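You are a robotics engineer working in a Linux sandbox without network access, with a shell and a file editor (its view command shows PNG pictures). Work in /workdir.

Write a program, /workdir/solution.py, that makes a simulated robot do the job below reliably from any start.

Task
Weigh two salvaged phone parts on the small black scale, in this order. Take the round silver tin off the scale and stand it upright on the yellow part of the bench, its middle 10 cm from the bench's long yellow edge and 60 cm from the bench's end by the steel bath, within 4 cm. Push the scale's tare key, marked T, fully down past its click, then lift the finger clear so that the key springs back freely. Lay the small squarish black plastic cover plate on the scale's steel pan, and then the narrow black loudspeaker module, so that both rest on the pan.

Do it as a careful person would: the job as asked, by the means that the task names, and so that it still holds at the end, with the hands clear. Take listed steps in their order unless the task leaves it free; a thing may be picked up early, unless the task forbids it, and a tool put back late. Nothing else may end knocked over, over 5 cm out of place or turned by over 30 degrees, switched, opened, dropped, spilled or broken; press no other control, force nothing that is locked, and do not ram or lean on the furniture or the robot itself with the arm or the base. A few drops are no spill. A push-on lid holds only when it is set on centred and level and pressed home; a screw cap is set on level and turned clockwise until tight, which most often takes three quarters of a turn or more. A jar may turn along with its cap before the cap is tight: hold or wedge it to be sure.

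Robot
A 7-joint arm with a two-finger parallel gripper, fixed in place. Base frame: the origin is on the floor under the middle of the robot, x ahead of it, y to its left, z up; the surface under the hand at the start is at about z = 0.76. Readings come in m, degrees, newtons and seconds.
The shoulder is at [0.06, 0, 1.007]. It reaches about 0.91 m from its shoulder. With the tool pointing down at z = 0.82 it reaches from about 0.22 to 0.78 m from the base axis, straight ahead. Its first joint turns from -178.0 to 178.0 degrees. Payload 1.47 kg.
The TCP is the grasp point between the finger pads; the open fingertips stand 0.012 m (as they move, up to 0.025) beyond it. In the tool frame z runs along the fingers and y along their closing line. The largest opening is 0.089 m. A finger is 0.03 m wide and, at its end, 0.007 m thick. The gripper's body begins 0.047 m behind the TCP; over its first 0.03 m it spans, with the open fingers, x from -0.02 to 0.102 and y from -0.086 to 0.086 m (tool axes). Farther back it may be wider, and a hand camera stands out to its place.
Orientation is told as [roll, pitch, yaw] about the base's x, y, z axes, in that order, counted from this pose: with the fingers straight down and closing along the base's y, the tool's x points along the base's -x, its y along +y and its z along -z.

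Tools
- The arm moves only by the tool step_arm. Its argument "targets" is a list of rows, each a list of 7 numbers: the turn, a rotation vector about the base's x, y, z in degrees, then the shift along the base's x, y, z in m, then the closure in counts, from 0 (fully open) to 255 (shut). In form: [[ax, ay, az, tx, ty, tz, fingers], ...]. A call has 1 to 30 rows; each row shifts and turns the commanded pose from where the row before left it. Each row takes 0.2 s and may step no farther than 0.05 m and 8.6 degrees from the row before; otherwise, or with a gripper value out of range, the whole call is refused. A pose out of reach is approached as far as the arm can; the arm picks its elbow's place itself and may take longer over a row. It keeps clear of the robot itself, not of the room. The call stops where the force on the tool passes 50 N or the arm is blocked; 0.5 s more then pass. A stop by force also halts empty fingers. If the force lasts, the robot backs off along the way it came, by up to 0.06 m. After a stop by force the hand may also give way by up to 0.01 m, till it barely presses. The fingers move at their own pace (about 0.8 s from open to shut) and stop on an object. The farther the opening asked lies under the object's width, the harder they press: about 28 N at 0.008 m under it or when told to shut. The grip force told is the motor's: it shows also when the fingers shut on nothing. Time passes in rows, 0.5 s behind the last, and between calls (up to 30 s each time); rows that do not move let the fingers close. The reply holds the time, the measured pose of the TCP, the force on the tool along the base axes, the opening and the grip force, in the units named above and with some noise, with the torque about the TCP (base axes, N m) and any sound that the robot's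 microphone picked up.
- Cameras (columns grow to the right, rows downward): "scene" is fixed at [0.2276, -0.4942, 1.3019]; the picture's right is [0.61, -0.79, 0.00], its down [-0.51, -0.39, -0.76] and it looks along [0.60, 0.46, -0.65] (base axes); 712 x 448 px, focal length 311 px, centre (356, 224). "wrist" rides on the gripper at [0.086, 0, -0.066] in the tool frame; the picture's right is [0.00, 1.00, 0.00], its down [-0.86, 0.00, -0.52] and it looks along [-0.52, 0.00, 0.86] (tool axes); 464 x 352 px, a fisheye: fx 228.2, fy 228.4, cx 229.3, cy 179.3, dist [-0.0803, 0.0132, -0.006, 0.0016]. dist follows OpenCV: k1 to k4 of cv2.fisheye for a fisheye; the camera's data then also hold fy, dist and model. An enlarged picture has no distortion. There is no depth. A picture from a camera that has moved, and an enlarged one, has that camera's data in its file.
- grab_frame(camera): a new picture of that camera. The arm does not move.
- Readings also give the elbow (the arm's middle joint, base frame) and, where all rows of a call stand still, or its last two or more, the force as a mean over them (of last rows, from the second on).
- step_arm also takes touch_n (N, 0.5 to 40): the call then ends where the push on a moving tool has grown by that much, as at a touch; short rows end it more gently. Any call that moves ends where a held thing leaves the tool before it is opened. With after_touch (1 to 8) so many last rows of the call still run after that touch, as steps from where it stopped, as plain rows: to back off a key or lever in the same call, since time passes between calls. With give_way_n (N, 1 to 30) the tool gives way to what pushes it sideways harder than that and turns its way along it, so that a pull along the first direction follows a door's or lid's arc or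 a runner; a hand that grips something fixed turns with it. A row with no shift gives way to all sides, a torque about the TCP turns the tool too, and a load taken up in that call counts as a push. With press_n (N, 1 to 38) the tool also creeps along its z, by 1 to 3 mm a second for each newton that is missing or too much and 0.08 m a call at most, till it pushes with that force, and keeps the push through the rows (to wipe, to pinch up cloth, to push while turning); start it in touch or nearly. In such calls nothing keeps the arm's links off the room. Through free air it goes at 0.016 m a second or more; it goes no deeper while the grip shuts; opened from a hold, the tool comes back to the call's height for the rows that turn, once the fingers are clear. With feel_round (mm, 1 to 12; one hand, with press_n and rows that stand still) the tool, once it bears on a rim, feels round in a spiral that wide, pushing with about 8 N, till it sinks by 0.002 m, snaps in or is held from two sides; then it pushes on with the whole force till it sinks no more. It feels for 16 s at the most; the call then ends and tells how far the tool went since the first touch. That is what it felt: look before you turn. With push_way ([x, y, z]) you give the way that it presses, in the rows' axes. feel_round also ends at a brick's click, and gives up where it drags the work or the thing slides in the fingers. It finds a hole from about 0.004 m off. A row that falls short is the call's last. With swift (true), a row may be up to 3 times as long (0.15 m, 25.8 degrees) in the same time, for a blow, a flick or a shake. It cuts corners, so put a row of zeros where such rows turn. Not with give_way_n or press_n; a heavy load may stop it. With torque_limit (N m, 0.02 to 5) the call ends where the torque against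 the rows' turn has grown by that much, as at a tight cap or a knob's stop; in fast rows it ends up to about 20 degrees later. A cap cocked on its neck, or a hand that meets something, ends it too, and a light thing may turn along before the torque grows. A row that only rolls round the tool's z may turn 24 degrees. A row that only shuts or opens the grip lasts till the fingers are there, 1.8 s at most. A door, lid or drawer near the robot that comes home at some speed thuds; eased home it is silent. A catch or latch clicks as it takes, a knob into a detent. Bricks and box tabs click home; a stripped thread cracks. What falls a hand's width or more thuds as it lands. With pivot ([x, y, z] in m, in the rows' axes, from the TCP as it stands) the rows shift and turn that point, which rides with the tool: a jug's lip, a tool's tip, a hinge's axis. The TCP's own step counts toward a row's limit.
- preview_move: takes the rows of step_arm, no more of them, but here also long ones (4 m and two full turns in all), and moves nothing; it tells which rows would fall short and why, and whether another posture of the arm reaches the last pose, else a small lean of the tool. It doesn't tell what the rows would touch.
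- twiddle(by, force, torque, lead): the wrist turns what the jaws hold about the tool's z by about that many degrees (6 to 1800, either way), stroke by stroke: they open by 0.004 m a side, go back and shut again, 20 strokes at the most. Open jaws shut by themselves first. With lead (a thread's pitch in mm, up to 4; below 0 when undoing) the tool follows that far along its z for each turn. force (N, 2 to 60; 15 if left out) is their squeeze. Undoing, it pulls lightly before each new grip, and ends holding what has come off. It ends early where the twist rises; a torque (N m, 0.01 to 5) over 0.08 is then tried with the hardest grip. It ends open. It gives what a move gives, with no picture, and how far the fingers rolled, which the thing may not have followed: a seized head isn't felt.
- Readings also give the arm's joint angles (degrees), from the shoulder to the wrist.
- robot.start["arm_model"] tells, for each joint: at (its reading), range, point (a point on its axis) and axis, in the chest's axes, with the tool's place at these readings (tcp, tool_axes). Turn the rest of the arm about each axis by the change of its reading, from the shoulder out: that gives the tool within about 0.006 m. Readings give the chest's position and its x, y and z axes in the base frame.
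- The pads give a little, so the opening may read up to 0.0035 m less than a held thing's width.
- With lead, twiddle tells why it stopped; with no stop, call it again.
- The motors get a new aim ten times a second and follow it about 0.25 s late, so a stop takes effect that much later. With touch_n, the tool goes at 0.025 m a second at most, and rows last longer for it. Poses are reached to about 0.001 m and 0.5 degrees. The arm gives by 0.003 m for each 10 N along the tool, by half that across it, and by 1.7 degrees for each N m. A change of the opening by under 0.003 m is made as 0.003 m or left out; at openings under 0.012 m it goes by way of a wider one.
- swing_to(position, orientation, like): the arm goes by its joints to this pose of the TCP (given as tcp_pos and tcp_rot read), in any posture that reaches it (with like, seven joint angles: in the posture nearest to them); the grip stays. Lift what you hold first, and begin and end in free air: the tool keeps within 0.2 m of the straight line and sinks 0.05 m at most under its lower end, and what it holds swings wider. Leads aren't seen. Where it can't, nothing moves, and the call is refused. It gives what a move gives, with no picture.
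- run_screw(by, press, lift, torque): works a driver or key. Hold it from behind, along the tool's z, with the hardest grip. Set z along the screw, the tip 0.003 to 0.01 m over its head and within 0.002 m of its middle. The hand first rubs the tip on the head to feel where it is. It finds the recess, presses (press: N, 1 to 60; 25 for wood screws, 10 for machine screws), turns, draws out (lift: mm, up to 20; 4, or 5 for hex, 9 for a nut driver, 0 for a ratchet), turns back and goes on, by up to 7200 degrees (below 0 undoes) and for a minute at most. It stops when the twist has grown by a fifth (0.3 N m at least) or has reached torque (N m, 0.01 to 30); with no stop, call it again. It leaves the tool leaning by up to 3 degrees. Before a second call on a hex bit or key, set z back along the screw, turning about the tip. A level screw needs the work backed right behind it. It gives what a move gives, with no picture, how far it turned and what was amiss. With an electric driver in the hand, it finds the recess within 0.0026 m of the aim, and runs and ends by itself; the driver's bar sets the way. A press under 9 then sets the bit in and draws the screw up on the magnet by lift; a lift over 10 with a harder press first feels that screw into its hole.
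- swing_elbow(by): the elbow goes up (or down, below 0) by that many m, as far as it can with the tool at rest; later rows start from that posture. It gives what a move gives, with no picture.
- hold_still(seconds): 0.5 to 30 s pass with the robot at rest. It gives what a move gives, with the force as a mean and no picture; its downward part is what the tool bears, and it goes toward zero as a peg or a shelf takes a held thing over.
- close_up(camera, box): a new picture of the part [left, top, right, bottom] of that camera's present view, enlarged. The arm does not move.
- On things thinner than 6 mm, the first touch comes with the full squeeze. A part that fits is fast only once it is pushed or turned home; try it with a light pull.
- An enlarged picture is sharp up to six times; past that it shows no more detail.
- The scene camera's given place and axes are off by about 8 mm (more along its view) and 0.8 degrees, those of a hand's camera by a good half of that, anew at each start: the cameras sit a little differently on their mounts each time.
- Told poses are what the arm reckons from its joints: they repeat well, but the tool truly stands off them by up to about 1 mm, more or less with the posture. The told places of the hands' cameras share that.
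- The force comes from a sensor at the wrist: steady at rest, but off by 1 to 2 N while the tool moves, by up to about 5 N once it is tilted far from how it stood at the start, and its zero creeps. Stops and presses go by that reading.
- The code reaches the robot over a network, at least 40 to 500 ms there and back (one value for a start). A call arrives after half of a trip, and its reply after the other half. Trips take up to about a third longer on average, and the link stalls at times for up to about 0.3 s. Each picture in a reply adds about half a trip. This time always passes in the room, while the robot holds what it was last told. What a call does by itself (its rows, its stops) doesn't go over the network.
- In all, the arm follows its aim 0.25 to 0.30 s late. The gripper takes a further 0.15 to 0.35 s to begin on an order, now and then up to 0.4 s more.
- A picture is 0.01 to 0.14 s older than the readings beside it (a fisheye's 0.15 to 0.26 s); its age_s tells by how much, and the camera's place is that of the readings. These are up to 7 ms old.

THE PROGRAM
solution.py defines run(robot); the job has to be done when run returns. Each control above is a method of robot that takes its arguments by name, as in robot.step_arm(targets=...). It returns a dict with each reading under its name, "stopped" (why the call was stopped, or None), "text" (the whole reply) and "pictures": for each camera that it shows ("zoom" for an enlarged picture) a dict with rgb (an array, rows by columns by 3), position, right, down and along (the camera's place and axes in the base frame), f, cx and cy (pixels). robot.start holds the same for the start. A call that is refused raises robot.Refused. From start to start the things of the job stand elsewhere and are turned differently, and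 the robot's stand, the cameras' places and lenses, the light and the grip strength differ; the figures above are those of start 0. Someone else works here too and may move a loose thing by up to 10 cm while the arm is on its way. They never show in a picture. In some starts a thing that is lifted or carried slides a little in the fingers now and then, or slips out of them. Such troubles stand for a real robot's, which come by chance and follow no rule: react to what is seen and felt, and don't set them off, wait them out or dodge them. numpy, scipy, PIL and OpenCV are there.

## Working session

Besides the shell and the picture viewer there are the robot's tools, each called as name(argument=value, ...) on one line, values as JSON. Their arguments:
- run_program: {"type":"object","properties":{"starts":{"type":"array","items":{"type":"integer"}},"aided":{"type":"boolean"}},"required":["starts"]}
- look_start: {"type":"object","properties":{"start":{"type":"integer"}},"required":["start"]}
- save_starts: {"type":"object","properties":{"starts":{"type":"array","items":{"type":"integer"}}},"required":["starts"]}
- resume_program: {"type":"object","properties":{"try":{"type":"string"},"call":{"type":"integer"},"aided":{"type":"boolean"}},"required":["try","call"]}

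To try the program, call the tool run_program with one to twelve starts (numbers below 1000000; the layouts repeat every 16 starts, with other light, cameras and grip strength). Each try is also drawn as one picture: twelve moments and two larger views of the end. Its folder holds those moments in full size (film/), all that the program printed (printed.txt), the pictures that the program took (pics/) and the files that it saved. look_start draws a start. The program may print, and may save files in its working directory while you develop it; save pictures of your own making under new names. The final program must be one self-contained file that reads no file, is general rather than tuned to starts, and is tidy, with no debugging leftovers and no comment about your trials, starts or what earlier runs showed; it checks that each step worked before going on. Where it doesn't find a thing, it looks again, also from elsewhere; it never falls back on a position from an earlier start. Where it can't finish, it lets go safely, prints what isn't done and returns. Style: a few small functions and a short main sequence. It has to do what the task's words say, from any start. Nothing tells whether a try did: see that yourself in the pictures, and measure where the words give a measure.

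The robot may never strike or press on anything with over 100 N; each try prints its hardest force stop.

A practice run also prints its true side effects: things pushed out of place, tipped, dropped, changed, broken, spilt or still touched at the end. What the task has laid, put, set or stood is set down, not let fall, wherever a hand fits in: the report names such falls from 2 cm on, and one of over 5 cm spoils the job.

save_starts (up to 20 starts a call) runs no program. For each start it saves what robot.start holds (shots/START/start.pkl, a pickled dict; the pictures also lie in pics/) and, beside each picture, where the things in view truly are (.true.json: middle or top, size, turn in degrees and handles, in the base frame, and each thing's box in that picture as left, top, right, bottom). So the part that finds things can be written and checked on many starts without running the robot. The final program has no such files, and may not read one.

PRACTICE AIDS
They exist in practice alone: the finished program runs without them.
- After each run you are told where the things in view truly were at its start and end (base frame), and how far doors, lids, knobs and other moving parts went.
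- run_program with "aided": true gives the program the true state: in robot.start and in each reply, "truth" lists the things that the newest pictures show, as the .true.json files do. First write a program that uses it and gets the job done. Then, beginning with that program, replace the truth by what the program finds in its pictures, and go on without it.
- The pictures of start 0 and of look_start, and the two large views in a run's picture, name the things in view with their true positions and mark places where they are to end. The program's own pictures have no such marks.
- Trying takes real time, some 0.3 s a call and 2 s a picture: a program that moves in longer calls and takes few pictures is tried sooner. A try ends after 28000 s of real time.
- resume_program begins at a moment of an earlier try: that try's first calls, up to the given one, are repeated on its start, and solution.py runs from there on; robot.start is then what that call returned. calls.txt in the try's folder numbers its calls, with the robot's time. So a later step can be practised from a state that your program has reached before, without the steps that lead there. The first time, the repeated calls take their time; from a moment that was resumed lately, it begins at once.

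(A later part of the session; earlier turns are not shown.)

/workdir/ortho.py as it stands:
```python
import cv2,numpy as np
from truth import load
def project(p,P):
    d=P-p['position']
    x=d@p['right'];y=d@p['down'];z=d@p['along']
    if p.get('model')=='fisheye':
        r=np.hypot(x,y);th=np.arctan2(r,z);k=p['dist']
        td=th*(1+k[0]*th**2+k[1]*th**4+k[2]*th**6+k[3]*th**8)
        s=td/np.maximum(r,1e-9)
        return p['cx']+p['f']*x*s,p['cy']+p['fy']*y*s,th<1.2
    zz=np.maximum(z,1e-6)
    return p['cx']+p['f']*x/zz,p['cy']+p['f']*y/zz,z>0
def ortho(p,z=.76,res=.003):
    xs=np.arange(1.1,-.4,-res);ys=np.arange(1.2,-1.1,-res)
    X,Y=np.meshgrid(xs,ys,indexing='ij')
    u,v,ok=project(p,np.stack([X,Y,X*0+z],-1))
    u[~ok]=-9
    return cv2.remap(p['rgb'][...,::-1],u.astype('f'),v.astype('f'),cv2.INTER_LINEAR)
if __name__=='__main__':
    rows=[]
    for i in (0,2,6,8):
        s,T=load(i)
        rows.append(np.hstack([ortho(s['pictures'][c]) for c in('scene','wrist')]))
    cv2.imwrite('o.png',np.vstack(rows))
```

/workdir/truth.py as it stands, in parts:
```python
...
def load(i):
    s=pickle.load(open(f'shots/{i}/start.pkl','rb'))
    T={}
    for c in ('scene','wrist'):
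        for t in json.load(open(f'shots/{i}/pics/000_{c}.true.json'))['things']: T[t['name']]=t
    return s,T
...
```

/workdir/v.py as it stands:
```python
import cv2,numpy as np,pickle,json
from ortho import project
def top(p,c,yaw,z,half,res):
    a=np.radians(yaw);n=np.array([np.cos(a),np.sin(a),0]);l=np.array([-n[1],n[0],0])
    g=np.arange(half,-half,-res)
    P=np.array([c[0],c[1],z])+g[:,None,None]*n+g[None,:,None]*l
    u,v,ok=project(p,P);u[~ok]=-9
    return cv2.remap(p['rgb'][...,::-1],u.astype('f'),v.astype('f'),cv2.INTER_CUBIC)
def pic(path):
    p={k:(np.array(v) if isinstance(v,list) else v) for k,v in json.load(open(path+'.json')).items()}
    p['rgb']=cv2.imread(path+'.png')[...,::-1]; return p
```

View /workdir/o.png

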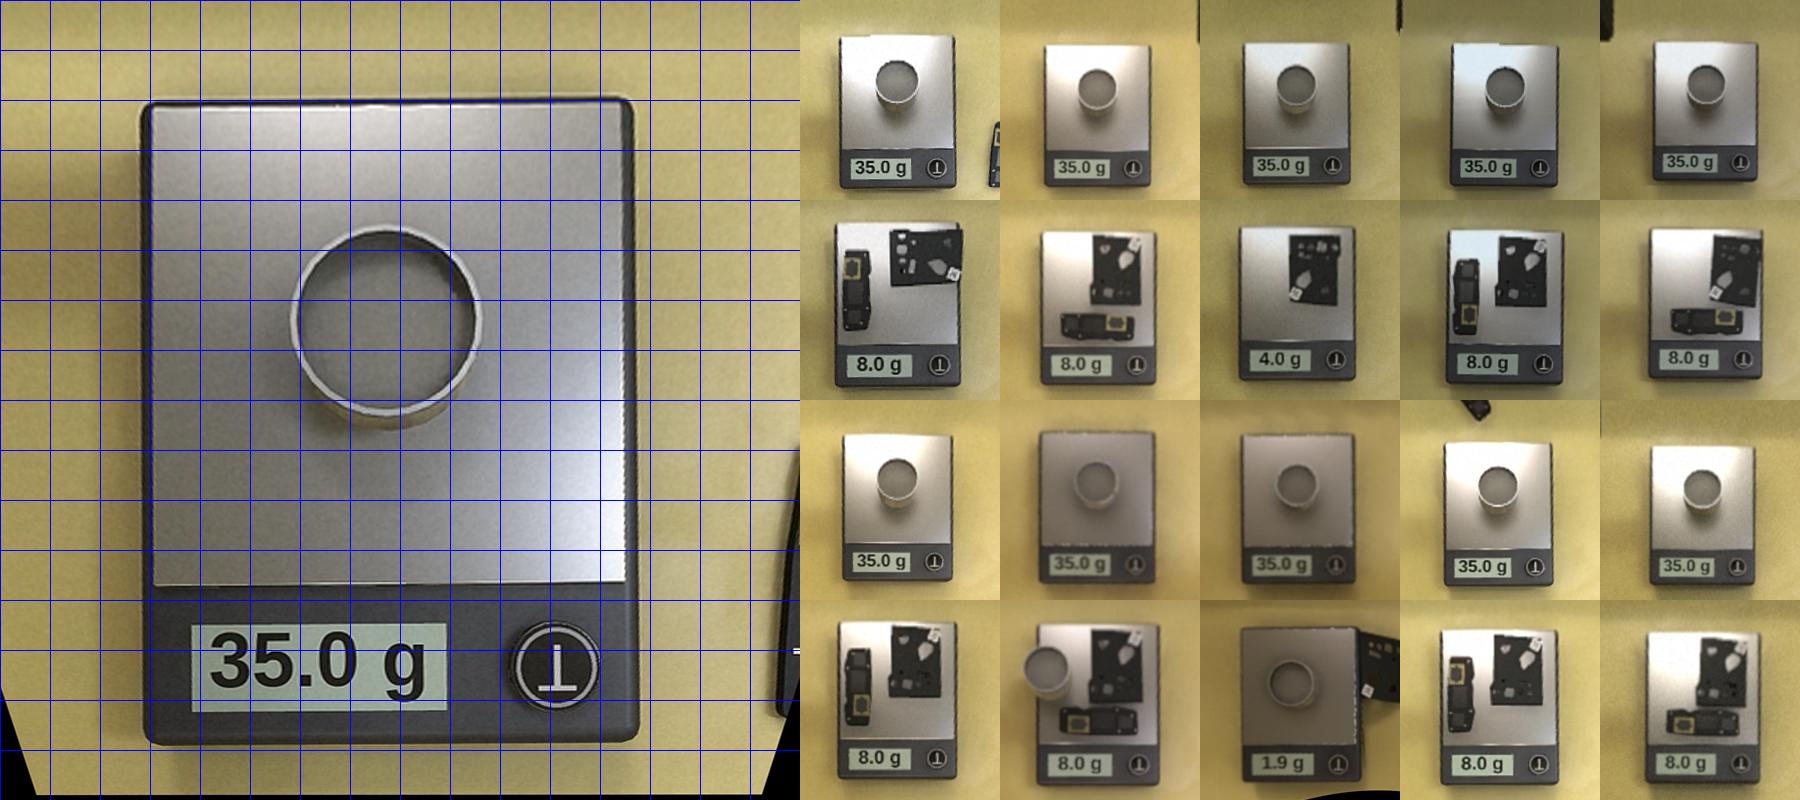

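```bash
cd /workdir; python - <<'E'
from v import *
L=pickle.load(open('runs/005_start9/log.pkl','rb'))
print([(i,l['tag'][:8]) for i,l in enumerate(L)][:22])
ims=[L[i]['pic']['rgb'][...,::-1] for i in (8,9,10,15)]
tops=[]
for i in (9,10,14,15):
    t=[t for t in L[i]['truth'] if 'tin' in t['name']][0]; print(t)
    tops.append(cv2.resize(top(L[i]['pic'],t['centre'],0,.777,.05,.00025),(464,464)))
cv2.imwrite('o.png',np.vstack([np.hstack(ims),np.hstack(tops)]))
E
grep -n "" runs/005_start9/calls.txt | sed -n 12,26p | cut -c1-80 | paste -s
```

```text
[(0, 'survey'), (1, 'survey'), (2, 'calib'), (3, 'calib'), (4, 'scale'), (5, 'pick sol'), (6, 'low sold'), (7, 'held sol'), (8, 'over'), (9, 'lost'), (10, 'pick sol'), (11, 'low sold'), (12, 'held sol'), (13, 'over'), (14, 'lost'), (15, 'pick sol'), (16, 'low sold'), (17, 'held sol'), (18, 'over'), (19, 'lost'), (20, 'key'), (21, 'key low')]
{'name': 'solder paste tin', 'centre': [0.48, 0.388, 0.777], 'size': [0.034, 0.034, 0.014], 'yaw': 138.0, 'tilt': 87, 'foot_top_z': [0.759, 0.796]}
{'name': 'solder paste tin', 'centre': [0.48, 0.388, 0.777], 'size': [0.034, 0.034, 0.014], 'yaw': 138.0, 'tilt': 87, 'foot_top_z': [0.759, 0.796]}
{'name': 'solder paste tin', 'centre': [0.472, 0.26, 0.777], 'size': [0.034, 0.034, 0.014], 'yaw': 5.0, 'tilt': 87, 'foot_top_z': [0.754, 0.801]}
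{'name': 'solder paste tin', 'centre': [0.472, 0.26, 0.777], 'size': [0.034, 0.034, 0.014], 'yaw': 5.0, 'tilt': 87, 'foot_top_z': [0.754, 0.801]}
12:12 17.4 s grab_frame	13:13 19.5 s step_arm	14:14 19.8 s grab_frame	15:15 23.7 s step_arm	16:16 24.8 s step_arm	17:17 26.5 s step_arm	18:18 27.7 s step_arm	19:19 28.1 s grab_frame	20:20 30.1 s step_arm	21:21 30.4 s grab_frame	22:22 32.9 s step_arm	23:23 34.4 s step_arm	24:24 34.8 s grab_frame	25:25 36.0 s step_arm	26:26 36.4 s grab_frame
```

View /workdir/o.png

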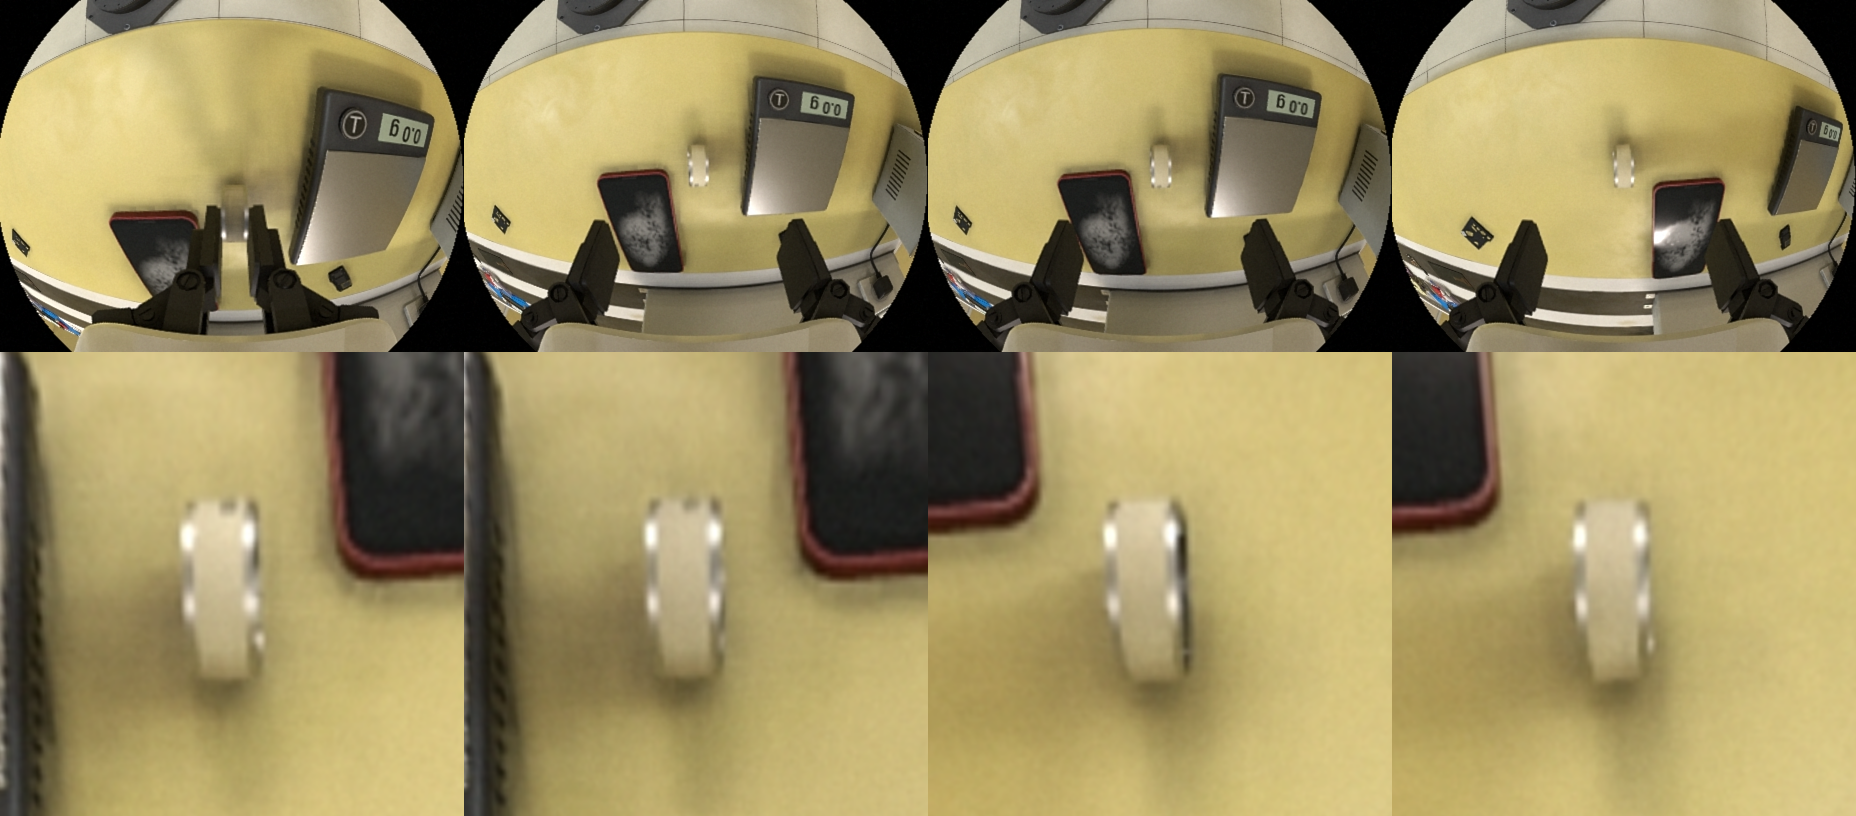

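```bash
cd /workdir && ls && cat aided1.py && cat ortho.py v.py truth.py short.py
```

```text
aided1.py
m_s.png
m_w.png
o.png
ortho.py
pics
runs
short.py
shots
solution.py
start0
truth.py
v.py
import numpy as np, pickle
from scipy.spatial.transform import Rotation as Rot
SH=np.array([.06,0,1.007]); BZ=.76; PZ=.782
def unit(a): a=np.radians(a); return np.array([np.cos(a),np.sin(a)])
def reach(w): return -.030+np.sqrt(.055**2-(w/2-.009)**2)
def att(yaw,lean): return Rot.from_euler('yz',[-lean,yaw],degrees=True)
def az(p): return np.degrees(np.arctan2(p[1],p[0]-.06))
def stretch(tcp,yaw,lean):
    z=att(yaw,lean).apply([0,0,-1.]); w=np.array(tcp)-.247*z-SH
    return np.hypot(np.linalg.norm(np.cross(w,z))-.076,w@z)
def lean_for(tcp,yaw):
    for a in range(0,25):
        if stretch(tcp,yaw,a)<.638: return a
    return a
class A:
    def __init__(s,robot):
        s.r=robot; s.last=robot.start; s.grip=0; s.T={}; s.log=[]
    def step(s,rows,**kw):
        s.last=L=s.r.step_arm(targets=rows,**kw)
        extra=[l for l in L['text'].split('\n') if not l.startswith(('t:','tcp_','contact','ft_','opening','grip_f','joint','elbow','chest','mean f'))]
        print('  ',L['t'],L['tcp_pos'],L['tcp_rot'],'F',L['contact_force'],'o',L['opening'],L['grip_force'],'j',L['joint angles'],L['stopped'],extra)
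        return L
    def go(s,pos,yaw,lean=0,w=None,step=0.03,**kw):
        if w is not None: s.grip=int(np.clip(round(255*(1-w/.0887)),0,255))
        p=np.array(s.last['tcp_pos']); r=s.last['tcp_rot']
        d=np.array(pos)-p; y0=r[2]; 
        if y0>az(p)+40: y0-=360
        n=int(max(1,np.ceil(np.linalg.norm(d)/step),np.ceil(np.hypot(yaw-y0,lean+r[1])/7.5)))
        R=Rot.from_euler('xyz',r,degrees=True); rows=[]
        for i in range(1,n+1):
            Q=att(y0+(yaw-y0)*i/n,-r[1]+(lean+r[1])*i/n)
            rows.append([*(Q*R.inv()).as_rotvec(degrees=True),*(d/n),s.grip]); R=Q
        print('GO',np.round(pos,4),round(yaw,1),lean,w)
        for k in range(0,n,30):
            L=s.step(rows[k:k+30],**kw)
            if L['stopped']: break
        return L
    def dz(s,d,step=.02,**kw):
        n=int(np.ceil(abs(d)/step)); print('DZ',round(d,4),kw)
        return s.step([[0,0,0,0,0,d/n,s.grip]]*n,**kw)
    def jaws(s,w):
        s.grip=int(np.clip(round(255*(1-w/.0887)),0,255)); print('JAWS',w)
        return s.step([[0,0,0,0,0,0,s.grip]])
    def look(s,tag):
        g=s.r.grab_frame(camera='wrist')
        for t in g['truth']: s.T[t['name']]=t
        s.log.append(dict(tag=tag,pic=g['pictures']['wrist'],truth=g['truth'],state={k:v for k,v in s.last.items() if k not in('pictures','truth')}))
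        print('LOOK',tag,[(t['name'][:9],t['centre'],t['yaw'],t['tilt']) for t in g['truth'] if t['name'] in('solder paste tin','main board cover','loudspeaker module','parts scale','red phone')])
    def hover(s,xy,yaw,z=.87,tag='hover',w=.0887):
        p=[*xy,z]; s.go(p,yaw,lean_for(p,yaw),w=w); s.look(tag)
def tcp_for(xy,z,yaw,lean,w):
    zt=att(yaw,lean).apply([0,0,-1.])
    return np.array([*xy,z+.015*np.sin(np.radians(abs(lean)))])-zt*reach(w)
def pick(a,name,phi,z0,dims,goal,lift):
    for k in range(4):
        t=a.T[name]; c=np.array(t['centre'][:2])
        pref=min(phi,az(c)-50)
        ty=t['yaw']+(13.5 if 'cover' in name else -4); sz=(.057,.043) if 'cover' in name else (.021,.061)
        opts=[((ty+90+90*j-pref+180)%360-180+pref,sz[j%2]) for j in range(4)]
        yaw,w=min(opts,key=lambda o:abs(o[0]-pref)+(20 if o[1]>.05 else 0)) if 'tin' not in name else (phi,.034)
        a.hover(c,yaw,tag='pick '+name)
        if np.linalg.norm(np.array(a.T[name]['centre'][:2])-c)<.003: break
    lean=max(lean_for([*c,z0+.045],yaw),lean_for([*goal+.015*unit(az(goal)),.82],phi))
    a.go(tcp_for(c,z0+.012,yaw,lean,w+.012),yaw,lean,w=w+.012)
    a.look('low '+name)
    a.dz(-.02,step=.001,touch_n=2)
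    a.dz((reach(w)-reach(w+.012))*.7+.0001)
    a.jaws(w-.02)
    a.dz(lift)
    a.look('held '+name)
    return yaw,lean,w
def place(a,xy,z,yaw,lean,w,zc):
    L=a.go(tcp_for(xy,zc,yaw,lean,w),yaw,lean,step=.02)
    a.look('over')
    if L['stopped'] or L['opening']<w-.012:
        a.jaws(.0887); a.dz(.06); a.look('lost'); return False
    a.go(tcp_for(xy,z+.006,yaw,lean,w),yaw,lean)
    a.dz(-.012,step=.001,touch_n=2)
    a.jaws(w+.008)
    a.dz(.02); a.hover(xy,yaw,tag='placed')
    return True
def run(robot):
    a=A(robot)
    for t in robot.start['truth']: a.T[t['name']]=t
    pan=np.array(a.T['scale pan']['top'][:2]); phi=a.T['scale pan']['yaw']-90
    n=unit(phi); l=unit(phi+90); o=pan-.114*n+.37*l
    B=lambda u,v:o+u*n-v*l
    try:
        a.hover(B(.10,.75),min(phi,az(B(.1,.75))-15),1.0,'survey')
        a.hover(B(.10,.45),phi,1.0,'survey')
        a.hover(B(.09,.39),phi-70,.92,'calib')
        a.hover(B(.09,.39),phi+25,.90,'calib')
        a.hover(B(.10,.37),phi,.88,'scale')
        for k in range(3):
            goal=B(.1,.6)
            z0=a.T['solder paste tin']['foot_top_z'][0]
            yaw,lean,w=pick(a,'solder paste tin',phi,z0+.0,None,goal,PZ+.008-z0)
            if place(a,goal,BZ,phi,lean,w,PZ+.008): break
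        a.hover(B(.08,.39),phi,.88,'key')
        key=np.array(a.T['tare key']['centre'][:2])
        a.jaws(0)
        lean=lean_for([*key,.83],phi)
        a.go(tcp_for(key,.79,phi,lean,0),phi,lean); a.look('key low')
        L=a.step([[0,0,0,0,0,-.0008,255]]*22+[[0,0,0,0,0,.006,255]]*2,touch_n=5,after_touch=2); print({k:v for k,v in L.items() if k not in('text','truth')})
        a.dz(.03); a.hover(B(.10,.37),phi,.88,'empty')
        for name,off in(('main board cover',.012*n-.014*l),('loudspeaker module',None)):
            for k in range(3):
                z0=a.T[name]['foot_top_z'][0]
                yaw,lean,w=pick(a,name,phi,z0,None,pan,PZ+.008-z0)
                o2=off if off is not None else (-.031*n if w>.04 else .031*l-.008*n)
                if place(a,pan+o2,PZ,phi,lean,w,PZ+.008): break
        a.hover(B(.10,.37),phi,.9,'end')
    finally:
        pickle.dump(a.log,open('log.pkl','wb'))
import cv2,numpy as np
from truth import load
def project(p,P):
    d=P-p['position']
    x=d@p['right'];y=d@p['down'];z=d@p['along']
    if p.get('model')=='fisheye':
        r=np.hypot(x,y);th=np.arctan2(r,z);k=p['dist']
        td=th*(1+k[0]*th**2+k[1]*th**4+k[2]*th**6+k[3]*th**8)
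        s=td/np.maximum(r,1e-9)
        return p['cx']+p['f']*x*s,p['cy']+p['fy']*y*s,th<1.2
    zz=np.maximum(z,1e-6)
    return p['cx']+p['f']*x/zz,p['cy']+p['f']*y/zz,z>0
def ortho(p,z=.76,res=.003):
    xs=np.arange(1.1,-.4,-res);ys=np.arange(1.2,-1.1,-res)
    X,Y=np.meshgrid(xs,ys,indexing='ij')
    u,v,ok=project(p,np.stack([X,Y,X*0+z],-1))
    u[~ok]=-9
    return cv2.remap(p['rgb'][...,::-1],u.astype('f'),v.astype('f'),cv2.INTER_LINEAR)
if __name__=='__main__':
    rows=[]
    for i in (0,2,6,8):
        s,T=load(i)
        rows.append(np.hstack([ortho(s['pictures'][c]) for c in('scene','wrist')]))
    cv2.imwrite('o.png',np.vstack(rows))
import cv2,numpy as np,pickle,json
from ortho import project
def top(p,c,yaw,z,half,res):
    a=np.radians(yaw);n=np.array([np.cos(a),np.sin(a),0]);l=np.array([-n[1],n[0],0])
    g=np.arange(half,-half,-res)
    P=np.array([c[0],c[1],z])+g[:,None,None]*n+g[None,:,None]*l
    u,v,ok=project(p,P);u[~ok]=-9
    return cv2.remap(p['rgb'][...,::-1],u.astype('f'),v.astype('f'),cv2.INTER_CUBIC)
def pic(path):
    p={k:(np.array(v) if isinstance(v,list) else v) for k,v in json.load(open(path+'.json')).items()}
    p['rgb']=cv2.imread(path+'.png')[...,::-1]; return p
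import json,pickle,numpy as np
def load(i):
    s=pickle.load(open(f'shots/{i}/start.pkl','rb'))
    T={}
    for c in ('scene','wrist'):
        for t in json.load(open(f'shots/{i}/pics/000_{c}.true.json'))['things']: T[t['name']]=t
    return s,T
if __name__=='__main__':
  for i in range(16):
    s,T=load(i)
    print('==',i,s['tcp_pos'],s['tcp_rot'],s['joint angles'],'chest',s['chest position'],'scene',s['pictures']['scene']['position'],s['pictures']['scene']['f'],s['pictures']['wrist']['f'])
    for n,t in sorted(T.items()): print('   ',n,t.get('centre',t.get('top')),t.get('size'),t.get('yaw'))
import sys,re
t=open(sys.argv[1]).read()
if len(sys.argv)<3: t=re.sub(r' j \[[^\]]*\]','',t)
t=t.replace('the force on the tool changed by as much as was asked; the commanded pose now lies on the row\'s line, as far along as the tool got','TOUCH')
t=t.replace('; the commanded pose is now the measured one','')
t=re.sub(r", \('(parts sca|red phone).*",'',t)
t=re.sub(r"""(, )?["']stopped in row[^"']*["']""",'',t)
t=t.replace(' None []','').replace("'",'').replace(', ',',')
print('\n'.join(l[:230] for l in t.split('\n')))
```

```bash
cd /workdir && cat solution.py; ls runs; ls runs/005_start0 runs/005_start0/pics | head -80
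```

```text
import numpy as np, pickle
from scipy.spatial.transform import Rotation as Rot
SH=np.array([.06,0,1.007]); BZ=.76; PZ=.782
def unit(a): a=np.radians(a); return np.array([np.cos(a),np.sin(a)])
def reach(w): return -.030+np.sqrt(.055**2-(w/2-.009)**2)
def att(yaw,lean): return Rot.from_euler('yz',[-lean,yaw],degrees=True)
def az(p): return np.degrees(np.arctan2(p[1],p[0]-.06))
def stretch(tcp,yaw,lean):
    z=att(yaw,lean).apply([0,0,-1.]); w=np.array(tcp)-.247*z-SH
    return np.hypot(np.linalg.norm(np.cross(w,z))-.076,w@z)
def lean_for(tcp,yaw):
    for a in range(0,25):
        if stretch(tcp,yaw,a)<.638: return a
    return a
class A:
    def __init__(s,robot):
        s.r=robot; s.last=robot.start; s.grip=0; s.T={}; s.log=[]
    def step(s,rows,**kw):
        s.last=L=s.r.step_arm(targets=rows,**kw)
        extra=[l for l in L['text'].split('\n') if not l.startswith(('t:','tcp_','contact','ft_','opening','grip_f','joint','elbow','chest','mean f'))]
        print('  ',L['t'],L['tcp_pos'],L['tcp_rot'],'F',L['contact_force'],'o',L['opening'],L['grip_force'],'j',L['joint angles'],L['stopped'],extra)
        return L
    def go(s,pos,yaw,lean=0,w=None,step=0.03,**kw):
        if w is not None: s.grip=int(np.clip(round(255*(1-w/.0887)),0,255))
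        p=np.array(s.last['tcp_pos']); r=s.last['tcp_rot']
        d=np.array(pos)-p; y0=r[2]; 
        if y0>az(p)+40: y0-=360
        n=int(max(1,np.ceil(np.linalg.norm(d)/step),np.ceil(np.hypot(yaw-y0,lean+r[1])/7.5)))
        R=Rot.from_euler('xyz',r,degrees=True); rows=[]
        for i in range(1,n+1):
            Q=att(y0+(yaw-y0)*i/n,-r[1]+(lean+r[1])*i/n)
            rows.append([*(Q*R.inv()).as_rotvec(degrees=True),*(d/n),s.grip]); R=Q
        print('GO',np.round(pos,4),round(yaw,1),lean,w)
        for k in range(0,n,30):
            L=s.step(rows[k:k+30],**kw)
            if L['stopped']: break
        return L
    def dz(s,d,step=.02,**kw):
        n=int(np.ceil(abs(d)/step)); print('DZ',round(d,4),kw)
        return s.step([[0,0,0,0,0,d/n,s.grip]]*n,**kw)
    def jaws(s,w):
        s.grip=int(np.clip(round(255*(1-w/.0887)),0,255)); print('JAWS',w)
        return s.step([[0,0,0,0,0,0,s.grip]])
    def look(s,tag):
        g=s.r.grab_frame(camera='wrist')
        for t in g['truth']: s.T[t['name']]=t
        s.log.append(dict(tag=tag,pic=g['pictures']['wrist'],truth=g['truth'],state={k:v for k,v in s.last.items() if k not in('pictures','truth')}))
        print('LOOK',tag,[(t['name'][:9],t['centre'],t['yaw'],t['tilt']) for t in g['truth'] if t['name'] in('solder paste tin','main board cover','loudspeaker module','parts scale','red phone')])
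    def hover(s,xy,yaw,z=.87,tag='hover',w=.0887):
        p=[*xy,z]; s.go(p,yaw,lean_for(p,yaw),w=w); s.look(tag)
def tcp_for(xy,z,yaw,lean,w):
    zt=att(yaw,lean).apply([0,0,-1.])
    return np.array([*xy,z+.015*np.sin(np.radians(abs(lean)))])-zt*reach(w)
def pick(a,name,phi,z0,dims,goal,lift):
    for k in range(4):
        t=a.T[name]; c=np.array(t['centre'][:2])
        pref=min(phi,az(c)-50)
        ty=t['yaw']+(13.5 if 'cover' in name else -4); sz=(.057,.043) if 'cover' in name else (.021,.061)
        opts=[((ty+90+90*j-pref+180)%360-180+pref,sz[j%2]) for j in range(4)]
        yaw,w=min(opts,key=lambda o:abs(o[0]-pref)+(20 if o[1]>.05 else 0)) if 'tin' not in name else (phi,.034)
        a.hover(c,yaw,tag='pick '+name)
        if np.linalg.norm(np.array(a.T[name]['centre'][:2])-c)<.003: break
    lean=max(lean_for([*c,z0+.045],yaw),lean_for([*goal+.015*unit(az(goal)),.82],phi))
    a.go(tcp_for(c,z0+.012,yaw,lean,w+.012),yaw,lean,w=w+.012)
    a.look('low '+name)
    a.dz(-.02,step=.001,touch_n=2)
    a.dz((reach(w)-reach(w+.012))*.7+.0001)
    a.jaws(w-.02)
    a.dz(lift)
    a.look('held '+name)
    return yaw,lean,w
def place(a,xy,z,yaw,lean,w,zc):
    L=a.go(tcp_for(xy,zc,yaw,lean,w),yaw,lean,step=.02)
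    a.look('over')
    if L['stopped'] or L['opening']<w-.012:
        a.jaws(.0887); a.dz(.06); a.look('lost'); return False
    a.go(tcp_for(xy,z+.006,yaw,lean,w),yaw,lean)
    a.dz(-.012,step=.001,touch_n=2)
    a.jaws(w+.008)
    a.dz(.02); a.hover(xy,yaw,tag='placed')
    return True

def run(robot):
    a=A(robot)
    for t in robot.start['truth']: a.T[t['name']]=t
    L=robot.swing_to(position=[.42,.22,1.0],orientation=[0,0,-20],like=[31,10,0,100,0,70,-130]); a.last=L; print(L['text'])
    for yaw in (-22,-112):
        a.go([.42,.22,1.0],yaw)
        p=robot.start['pictures']['scene']; d=np.array([.42,.22,1.07])-p['position']
        u=p['cx']+p['f']*(d@p['right'])/(d@p['along']); v=p['cy']+p['f']*(d@p['down'])/(d@p['along'])
        robot.close_up(camera='scene',box=[int(u-110),max(0,int(v-110)),int(u+110),max(0,int(v-110))+220])
    a.go([.45,.44,.88],0,w=0); a.jaws(0)
    a.go(tcp_for([.421,.448],.787,0,0,0),0)
    L=a.step([[0,0,0,0,0,0,255]]*3,press_n=5); print(L.keys())
    L=a.step([[0,0,0,0,0,0,255]]*3)
    a.dz(.03)
    a.go(tcp_for([.421,.448],.787,0,0,0),0)
    a.dz(-.0075,step=.0007)
    a.dz(.03)
    a.go([.45,.44,.88],0,w=.0887); a.look('x')
    print('.'*1500)
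002_start8
003_start0
004_start0
004_start10
005_start0
005_start1
005_start11
005_start14
005_start3
005_start4
005_start5
005_start6
005_start8
005_start9
006_start6
runs/005_start0:
calls.txt
film
film.png
log.pkl
pics
printed.txt
solution.py

runs/005_start0/pics:
000_scene.json
000_scene.png
000_wrist.json
000_wrist.png
002_wrist.json
002_wrist.png
005_wrist.json
005_wrist.png
007_wrist.json
007_wrist.png
010_wrist.json
010_wrist.png
012_wrist.json
012_wrist.png
014_wrist.json
014_wrist.png
017_wrist.json
017_wrist.png
023_wrist.json
023_wrist.png
026_wrist.json
026_wrist.png
033_wrist.json
033_wrist.png
036_wrist.json
036_wrist.png
039_wrist.json
039_wrist.png
044_wrist.json
044_wrist.png
047_wrist.json
047_wrist.png
049_wrist.json
049_wrist.png
055_wrist.json
055_wrist.png
058_wrist.json
058_wrist.png
065_wrist.json
065_wrist.png
067_wrist.json
067_wrist.png
070_wrist.json
070_wrist.png
076_wrist.json
076_wrist.png
078_wrist.json
078_wrist.png
086_wrist.json
086_wrist.png
088_wrist.json
088_wrist.png
```

View /workdir/start0/pics/000_scene.png

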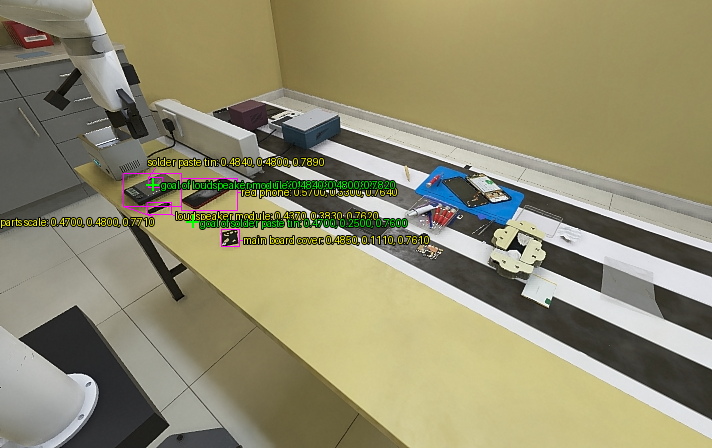

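View /workdir/start0/pics/000_wrist.png

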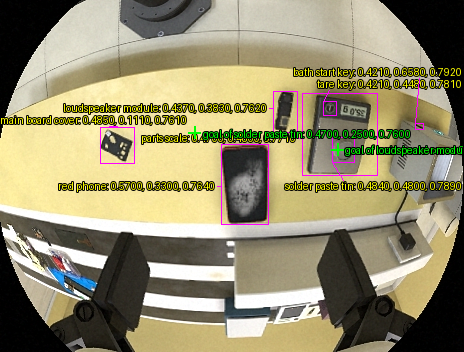

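```bash
cd /workdir && cat > logs.py <<'E'
import pickle,glob,numpy as np,cv2
def logs(pat='runs/005_start*/log.pkl'):
    return {f.split('/')[1]:pickle.load(open(f,'rb')) for f in sorted(glob.glob(pat))}
def tr(e,name):
    for t in e['truth']:
        if t['name']==name: return t
def montage(ims,cols,path='o.png'):
    h=max(i.shape[0] for i in ims);w=max(i.shape[1] for i in ims)
    rows=-(-len(ims)//cols);M=np.zeros((rows*h,cols*w,3),np.uint8)
    for k,i in enumerate(ims):
        if i.ndim==2: i=np.dstack([i]*3)
        M[k//cols*h:k//cols*h+i.shape[0],k%cols*w:k%cols*w+i.shape[1]]=i
    cv2.imwrite(path,M)
E
cat > t.py <<'E'
from logs import *
from v import top
L=logs()
ims=[]
for k,l in L.items():
    if k[-1] in '46' and len(k)==10: continue
    for e in l:
        if e['tag']=='scale':
            t=tr(e,'scale pan'); ims.append(top(e['pic'],t['top'],t['yaw']-90,.782,.09,.0005))
montage(ims,4)
for e in L['005_start0']: print(e['tag'],e['state']['tcp_pos'],e['state']['tcp_rot'])
print(L['005_start0'][0]['truth'])
E
python t.py
```

```text
survey [0.4701, 0.0999, 1.0002] [0.3, 0.0, -1.2]
survey [0.4703, 0.3999, 0.9998] [-0.5, -0.1, -0.2]
calib [0.461, 0.4603, 0.92] [0.2, 0.1, -70.0]
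calib [0.4592, 0.4601, 0.9008] [0.1, 0.1, 25.4]
scale [0.4705, 0.4796, 0.8805] [-0.2, 0.1, -0.5]
pick solder paste tin [0.483, 0.4804, 0.8696] [0.1, -0.3, 0.2]
low solder paste tin [0.4845, 0.48, 0.8169] [-0.1, 0.0, 0.2]
held solder paste tin [0.4839, 0.48, 0.8134] [-0.1, 0.0, 0.2]
over [0.4692, 0.2497, 0.815] [0.3, 0.2, 0.2]
placed [0.4712, 0.25, 0.87] [-0.3, -0.1, 0.1]
key [0.4503, 0.4596, 0.8805] [0.1, 0.1, -0.1]
key low [0.4209, 0.4479, 0.8144] [0.2, 0.0, 0.0]
empty [0.4705, 0.4805, 0.8796] [-0.1, 0.0, 0.1]
pick main board cover [0.485, 0.1113, 0.8708] [-0.2, 0.0, -30.5]
low main board cover [0.4845, 0.1116, 0.7905] [-0.1, 0.1, -30.5]
held main board cover [0.4842, 0.111, 0.8103] [-0.1, 0.0, -30.6]
over [0.4979, 0.465, 0.8127] [0.1, -0.2, -0.1]
placed [0.4954, 0.4658, 0.8688] [0.1, 0.0, -0.1]
pick loudspeaker module [0.4375, 0.3831, 0.8708] [0.0, 0.1, -4.8]
low loudspeaker module [0.4368, 0.3831, 0.7962] [0.1, -0.1, -5.2]
held loudspeaker module [0.4371, 0.3831, 0.8151] [0.1, -0.1, -5.2]
over [0.4764, 0.5113, 0.8151] [0.0, 0.0, 0.2]
placed [0.4763, 0.5106, 0.8698] [0.1, -0.1, 0.1]
end [0.4702, 0.4801, 0.9001] [0.0, 0.1, 0.1]
[{'name': 'solder paste tin', 'centre': [0.484, 0.48, 0.789], 'size': [0.034, 0.034, 0.014], 'yaw': 90.0, 'tilt': 0, 'foot_top_z': [0.782, 0.796]}, {'name': 'yellow bench top', 'top': [0.51, -0.3, 0.76], 'size': [1.14, 0.25], 'yaw': 90.0}, {'name': 'tare key', 'centre': [0.421, 0.448, 0.781], 'handles': [[0.421, 0.448, 0.783]], 'moves': 'slides', 'axis': [0.0, 0.0, -1.0], 'now': -0.0, 'shut_open': [0.0, 0.002]}, {'name': 'main board cover', 'centre': [0.485, 0.111, 0.761], 'size': [0.06, 0.052, 0.003], 'yaw': -134.0, 'tilt': 0, 'foot_top_z': [0.76, 0.763]}, {'name': 'scale pan', 'top': [0.484, 0.48, 0.782], 'size': [0.092, 0.094], 'yaw': 90.0}, {'name':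 'loudspeaker module', 'centre': [0.437, 0.383, 0.762], 'size': [0.024, 0.061, 0.004], 'yaw': 89.0, 'tilt': 0, 'foot_top_z': [0.76, 0.764]}, {'name': 'red phone', 'centre': [0.57, 0.33, 0.764], 'size': [0.073, 0.153, 0.008], 'yaw': 94.0, 'tilt': 0, 'foot_top_z': [0.76, 0.768]}, {'name': 'display panel', 'centre': [0.746, -0.131, 0.761], 'size': [0.136, 0.066, 0.003], 'yaw': 91.0, 'tilt': 0, 'foot_top_z': [0.76, 0.763]}, {'name': 'parts scale', 'centre': [0.47, 0.48, 0.771], 'size': [0.1, 0.13, 0.022], 'yaw': -90.0, 'tilt': 0, 'foot_top_z': [0.76, 0.782]}]
```

View /workdir/o.png

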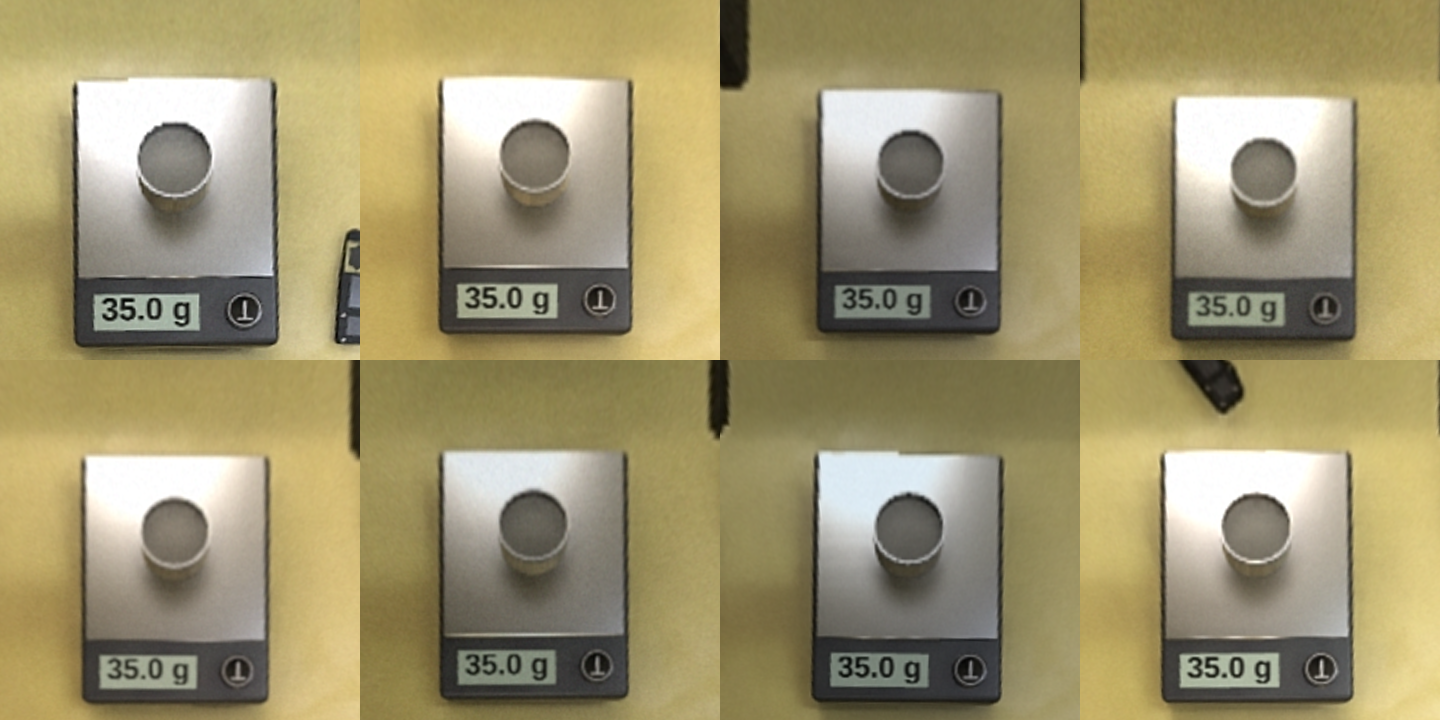

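```bash
cd /workdir && cat > t.py <<'E'
from logs import *
from v import top
L=logs()
ims=[]
for name,off in(('main board cover',13.5),('loudspeaker module',86)):
  for k,l in L.items():
    if k[-1] in '46' and len(k)==10: continue
    for e in l:
        if e['tag']=='pick '+name:
            t=tr(e,name); ims.append(top(e['pic'],t['centre'],t['yaw']+off,.763,.045,.00025)); break
montage(ims,4)
E
python t.py
```

```text
(no output)
```

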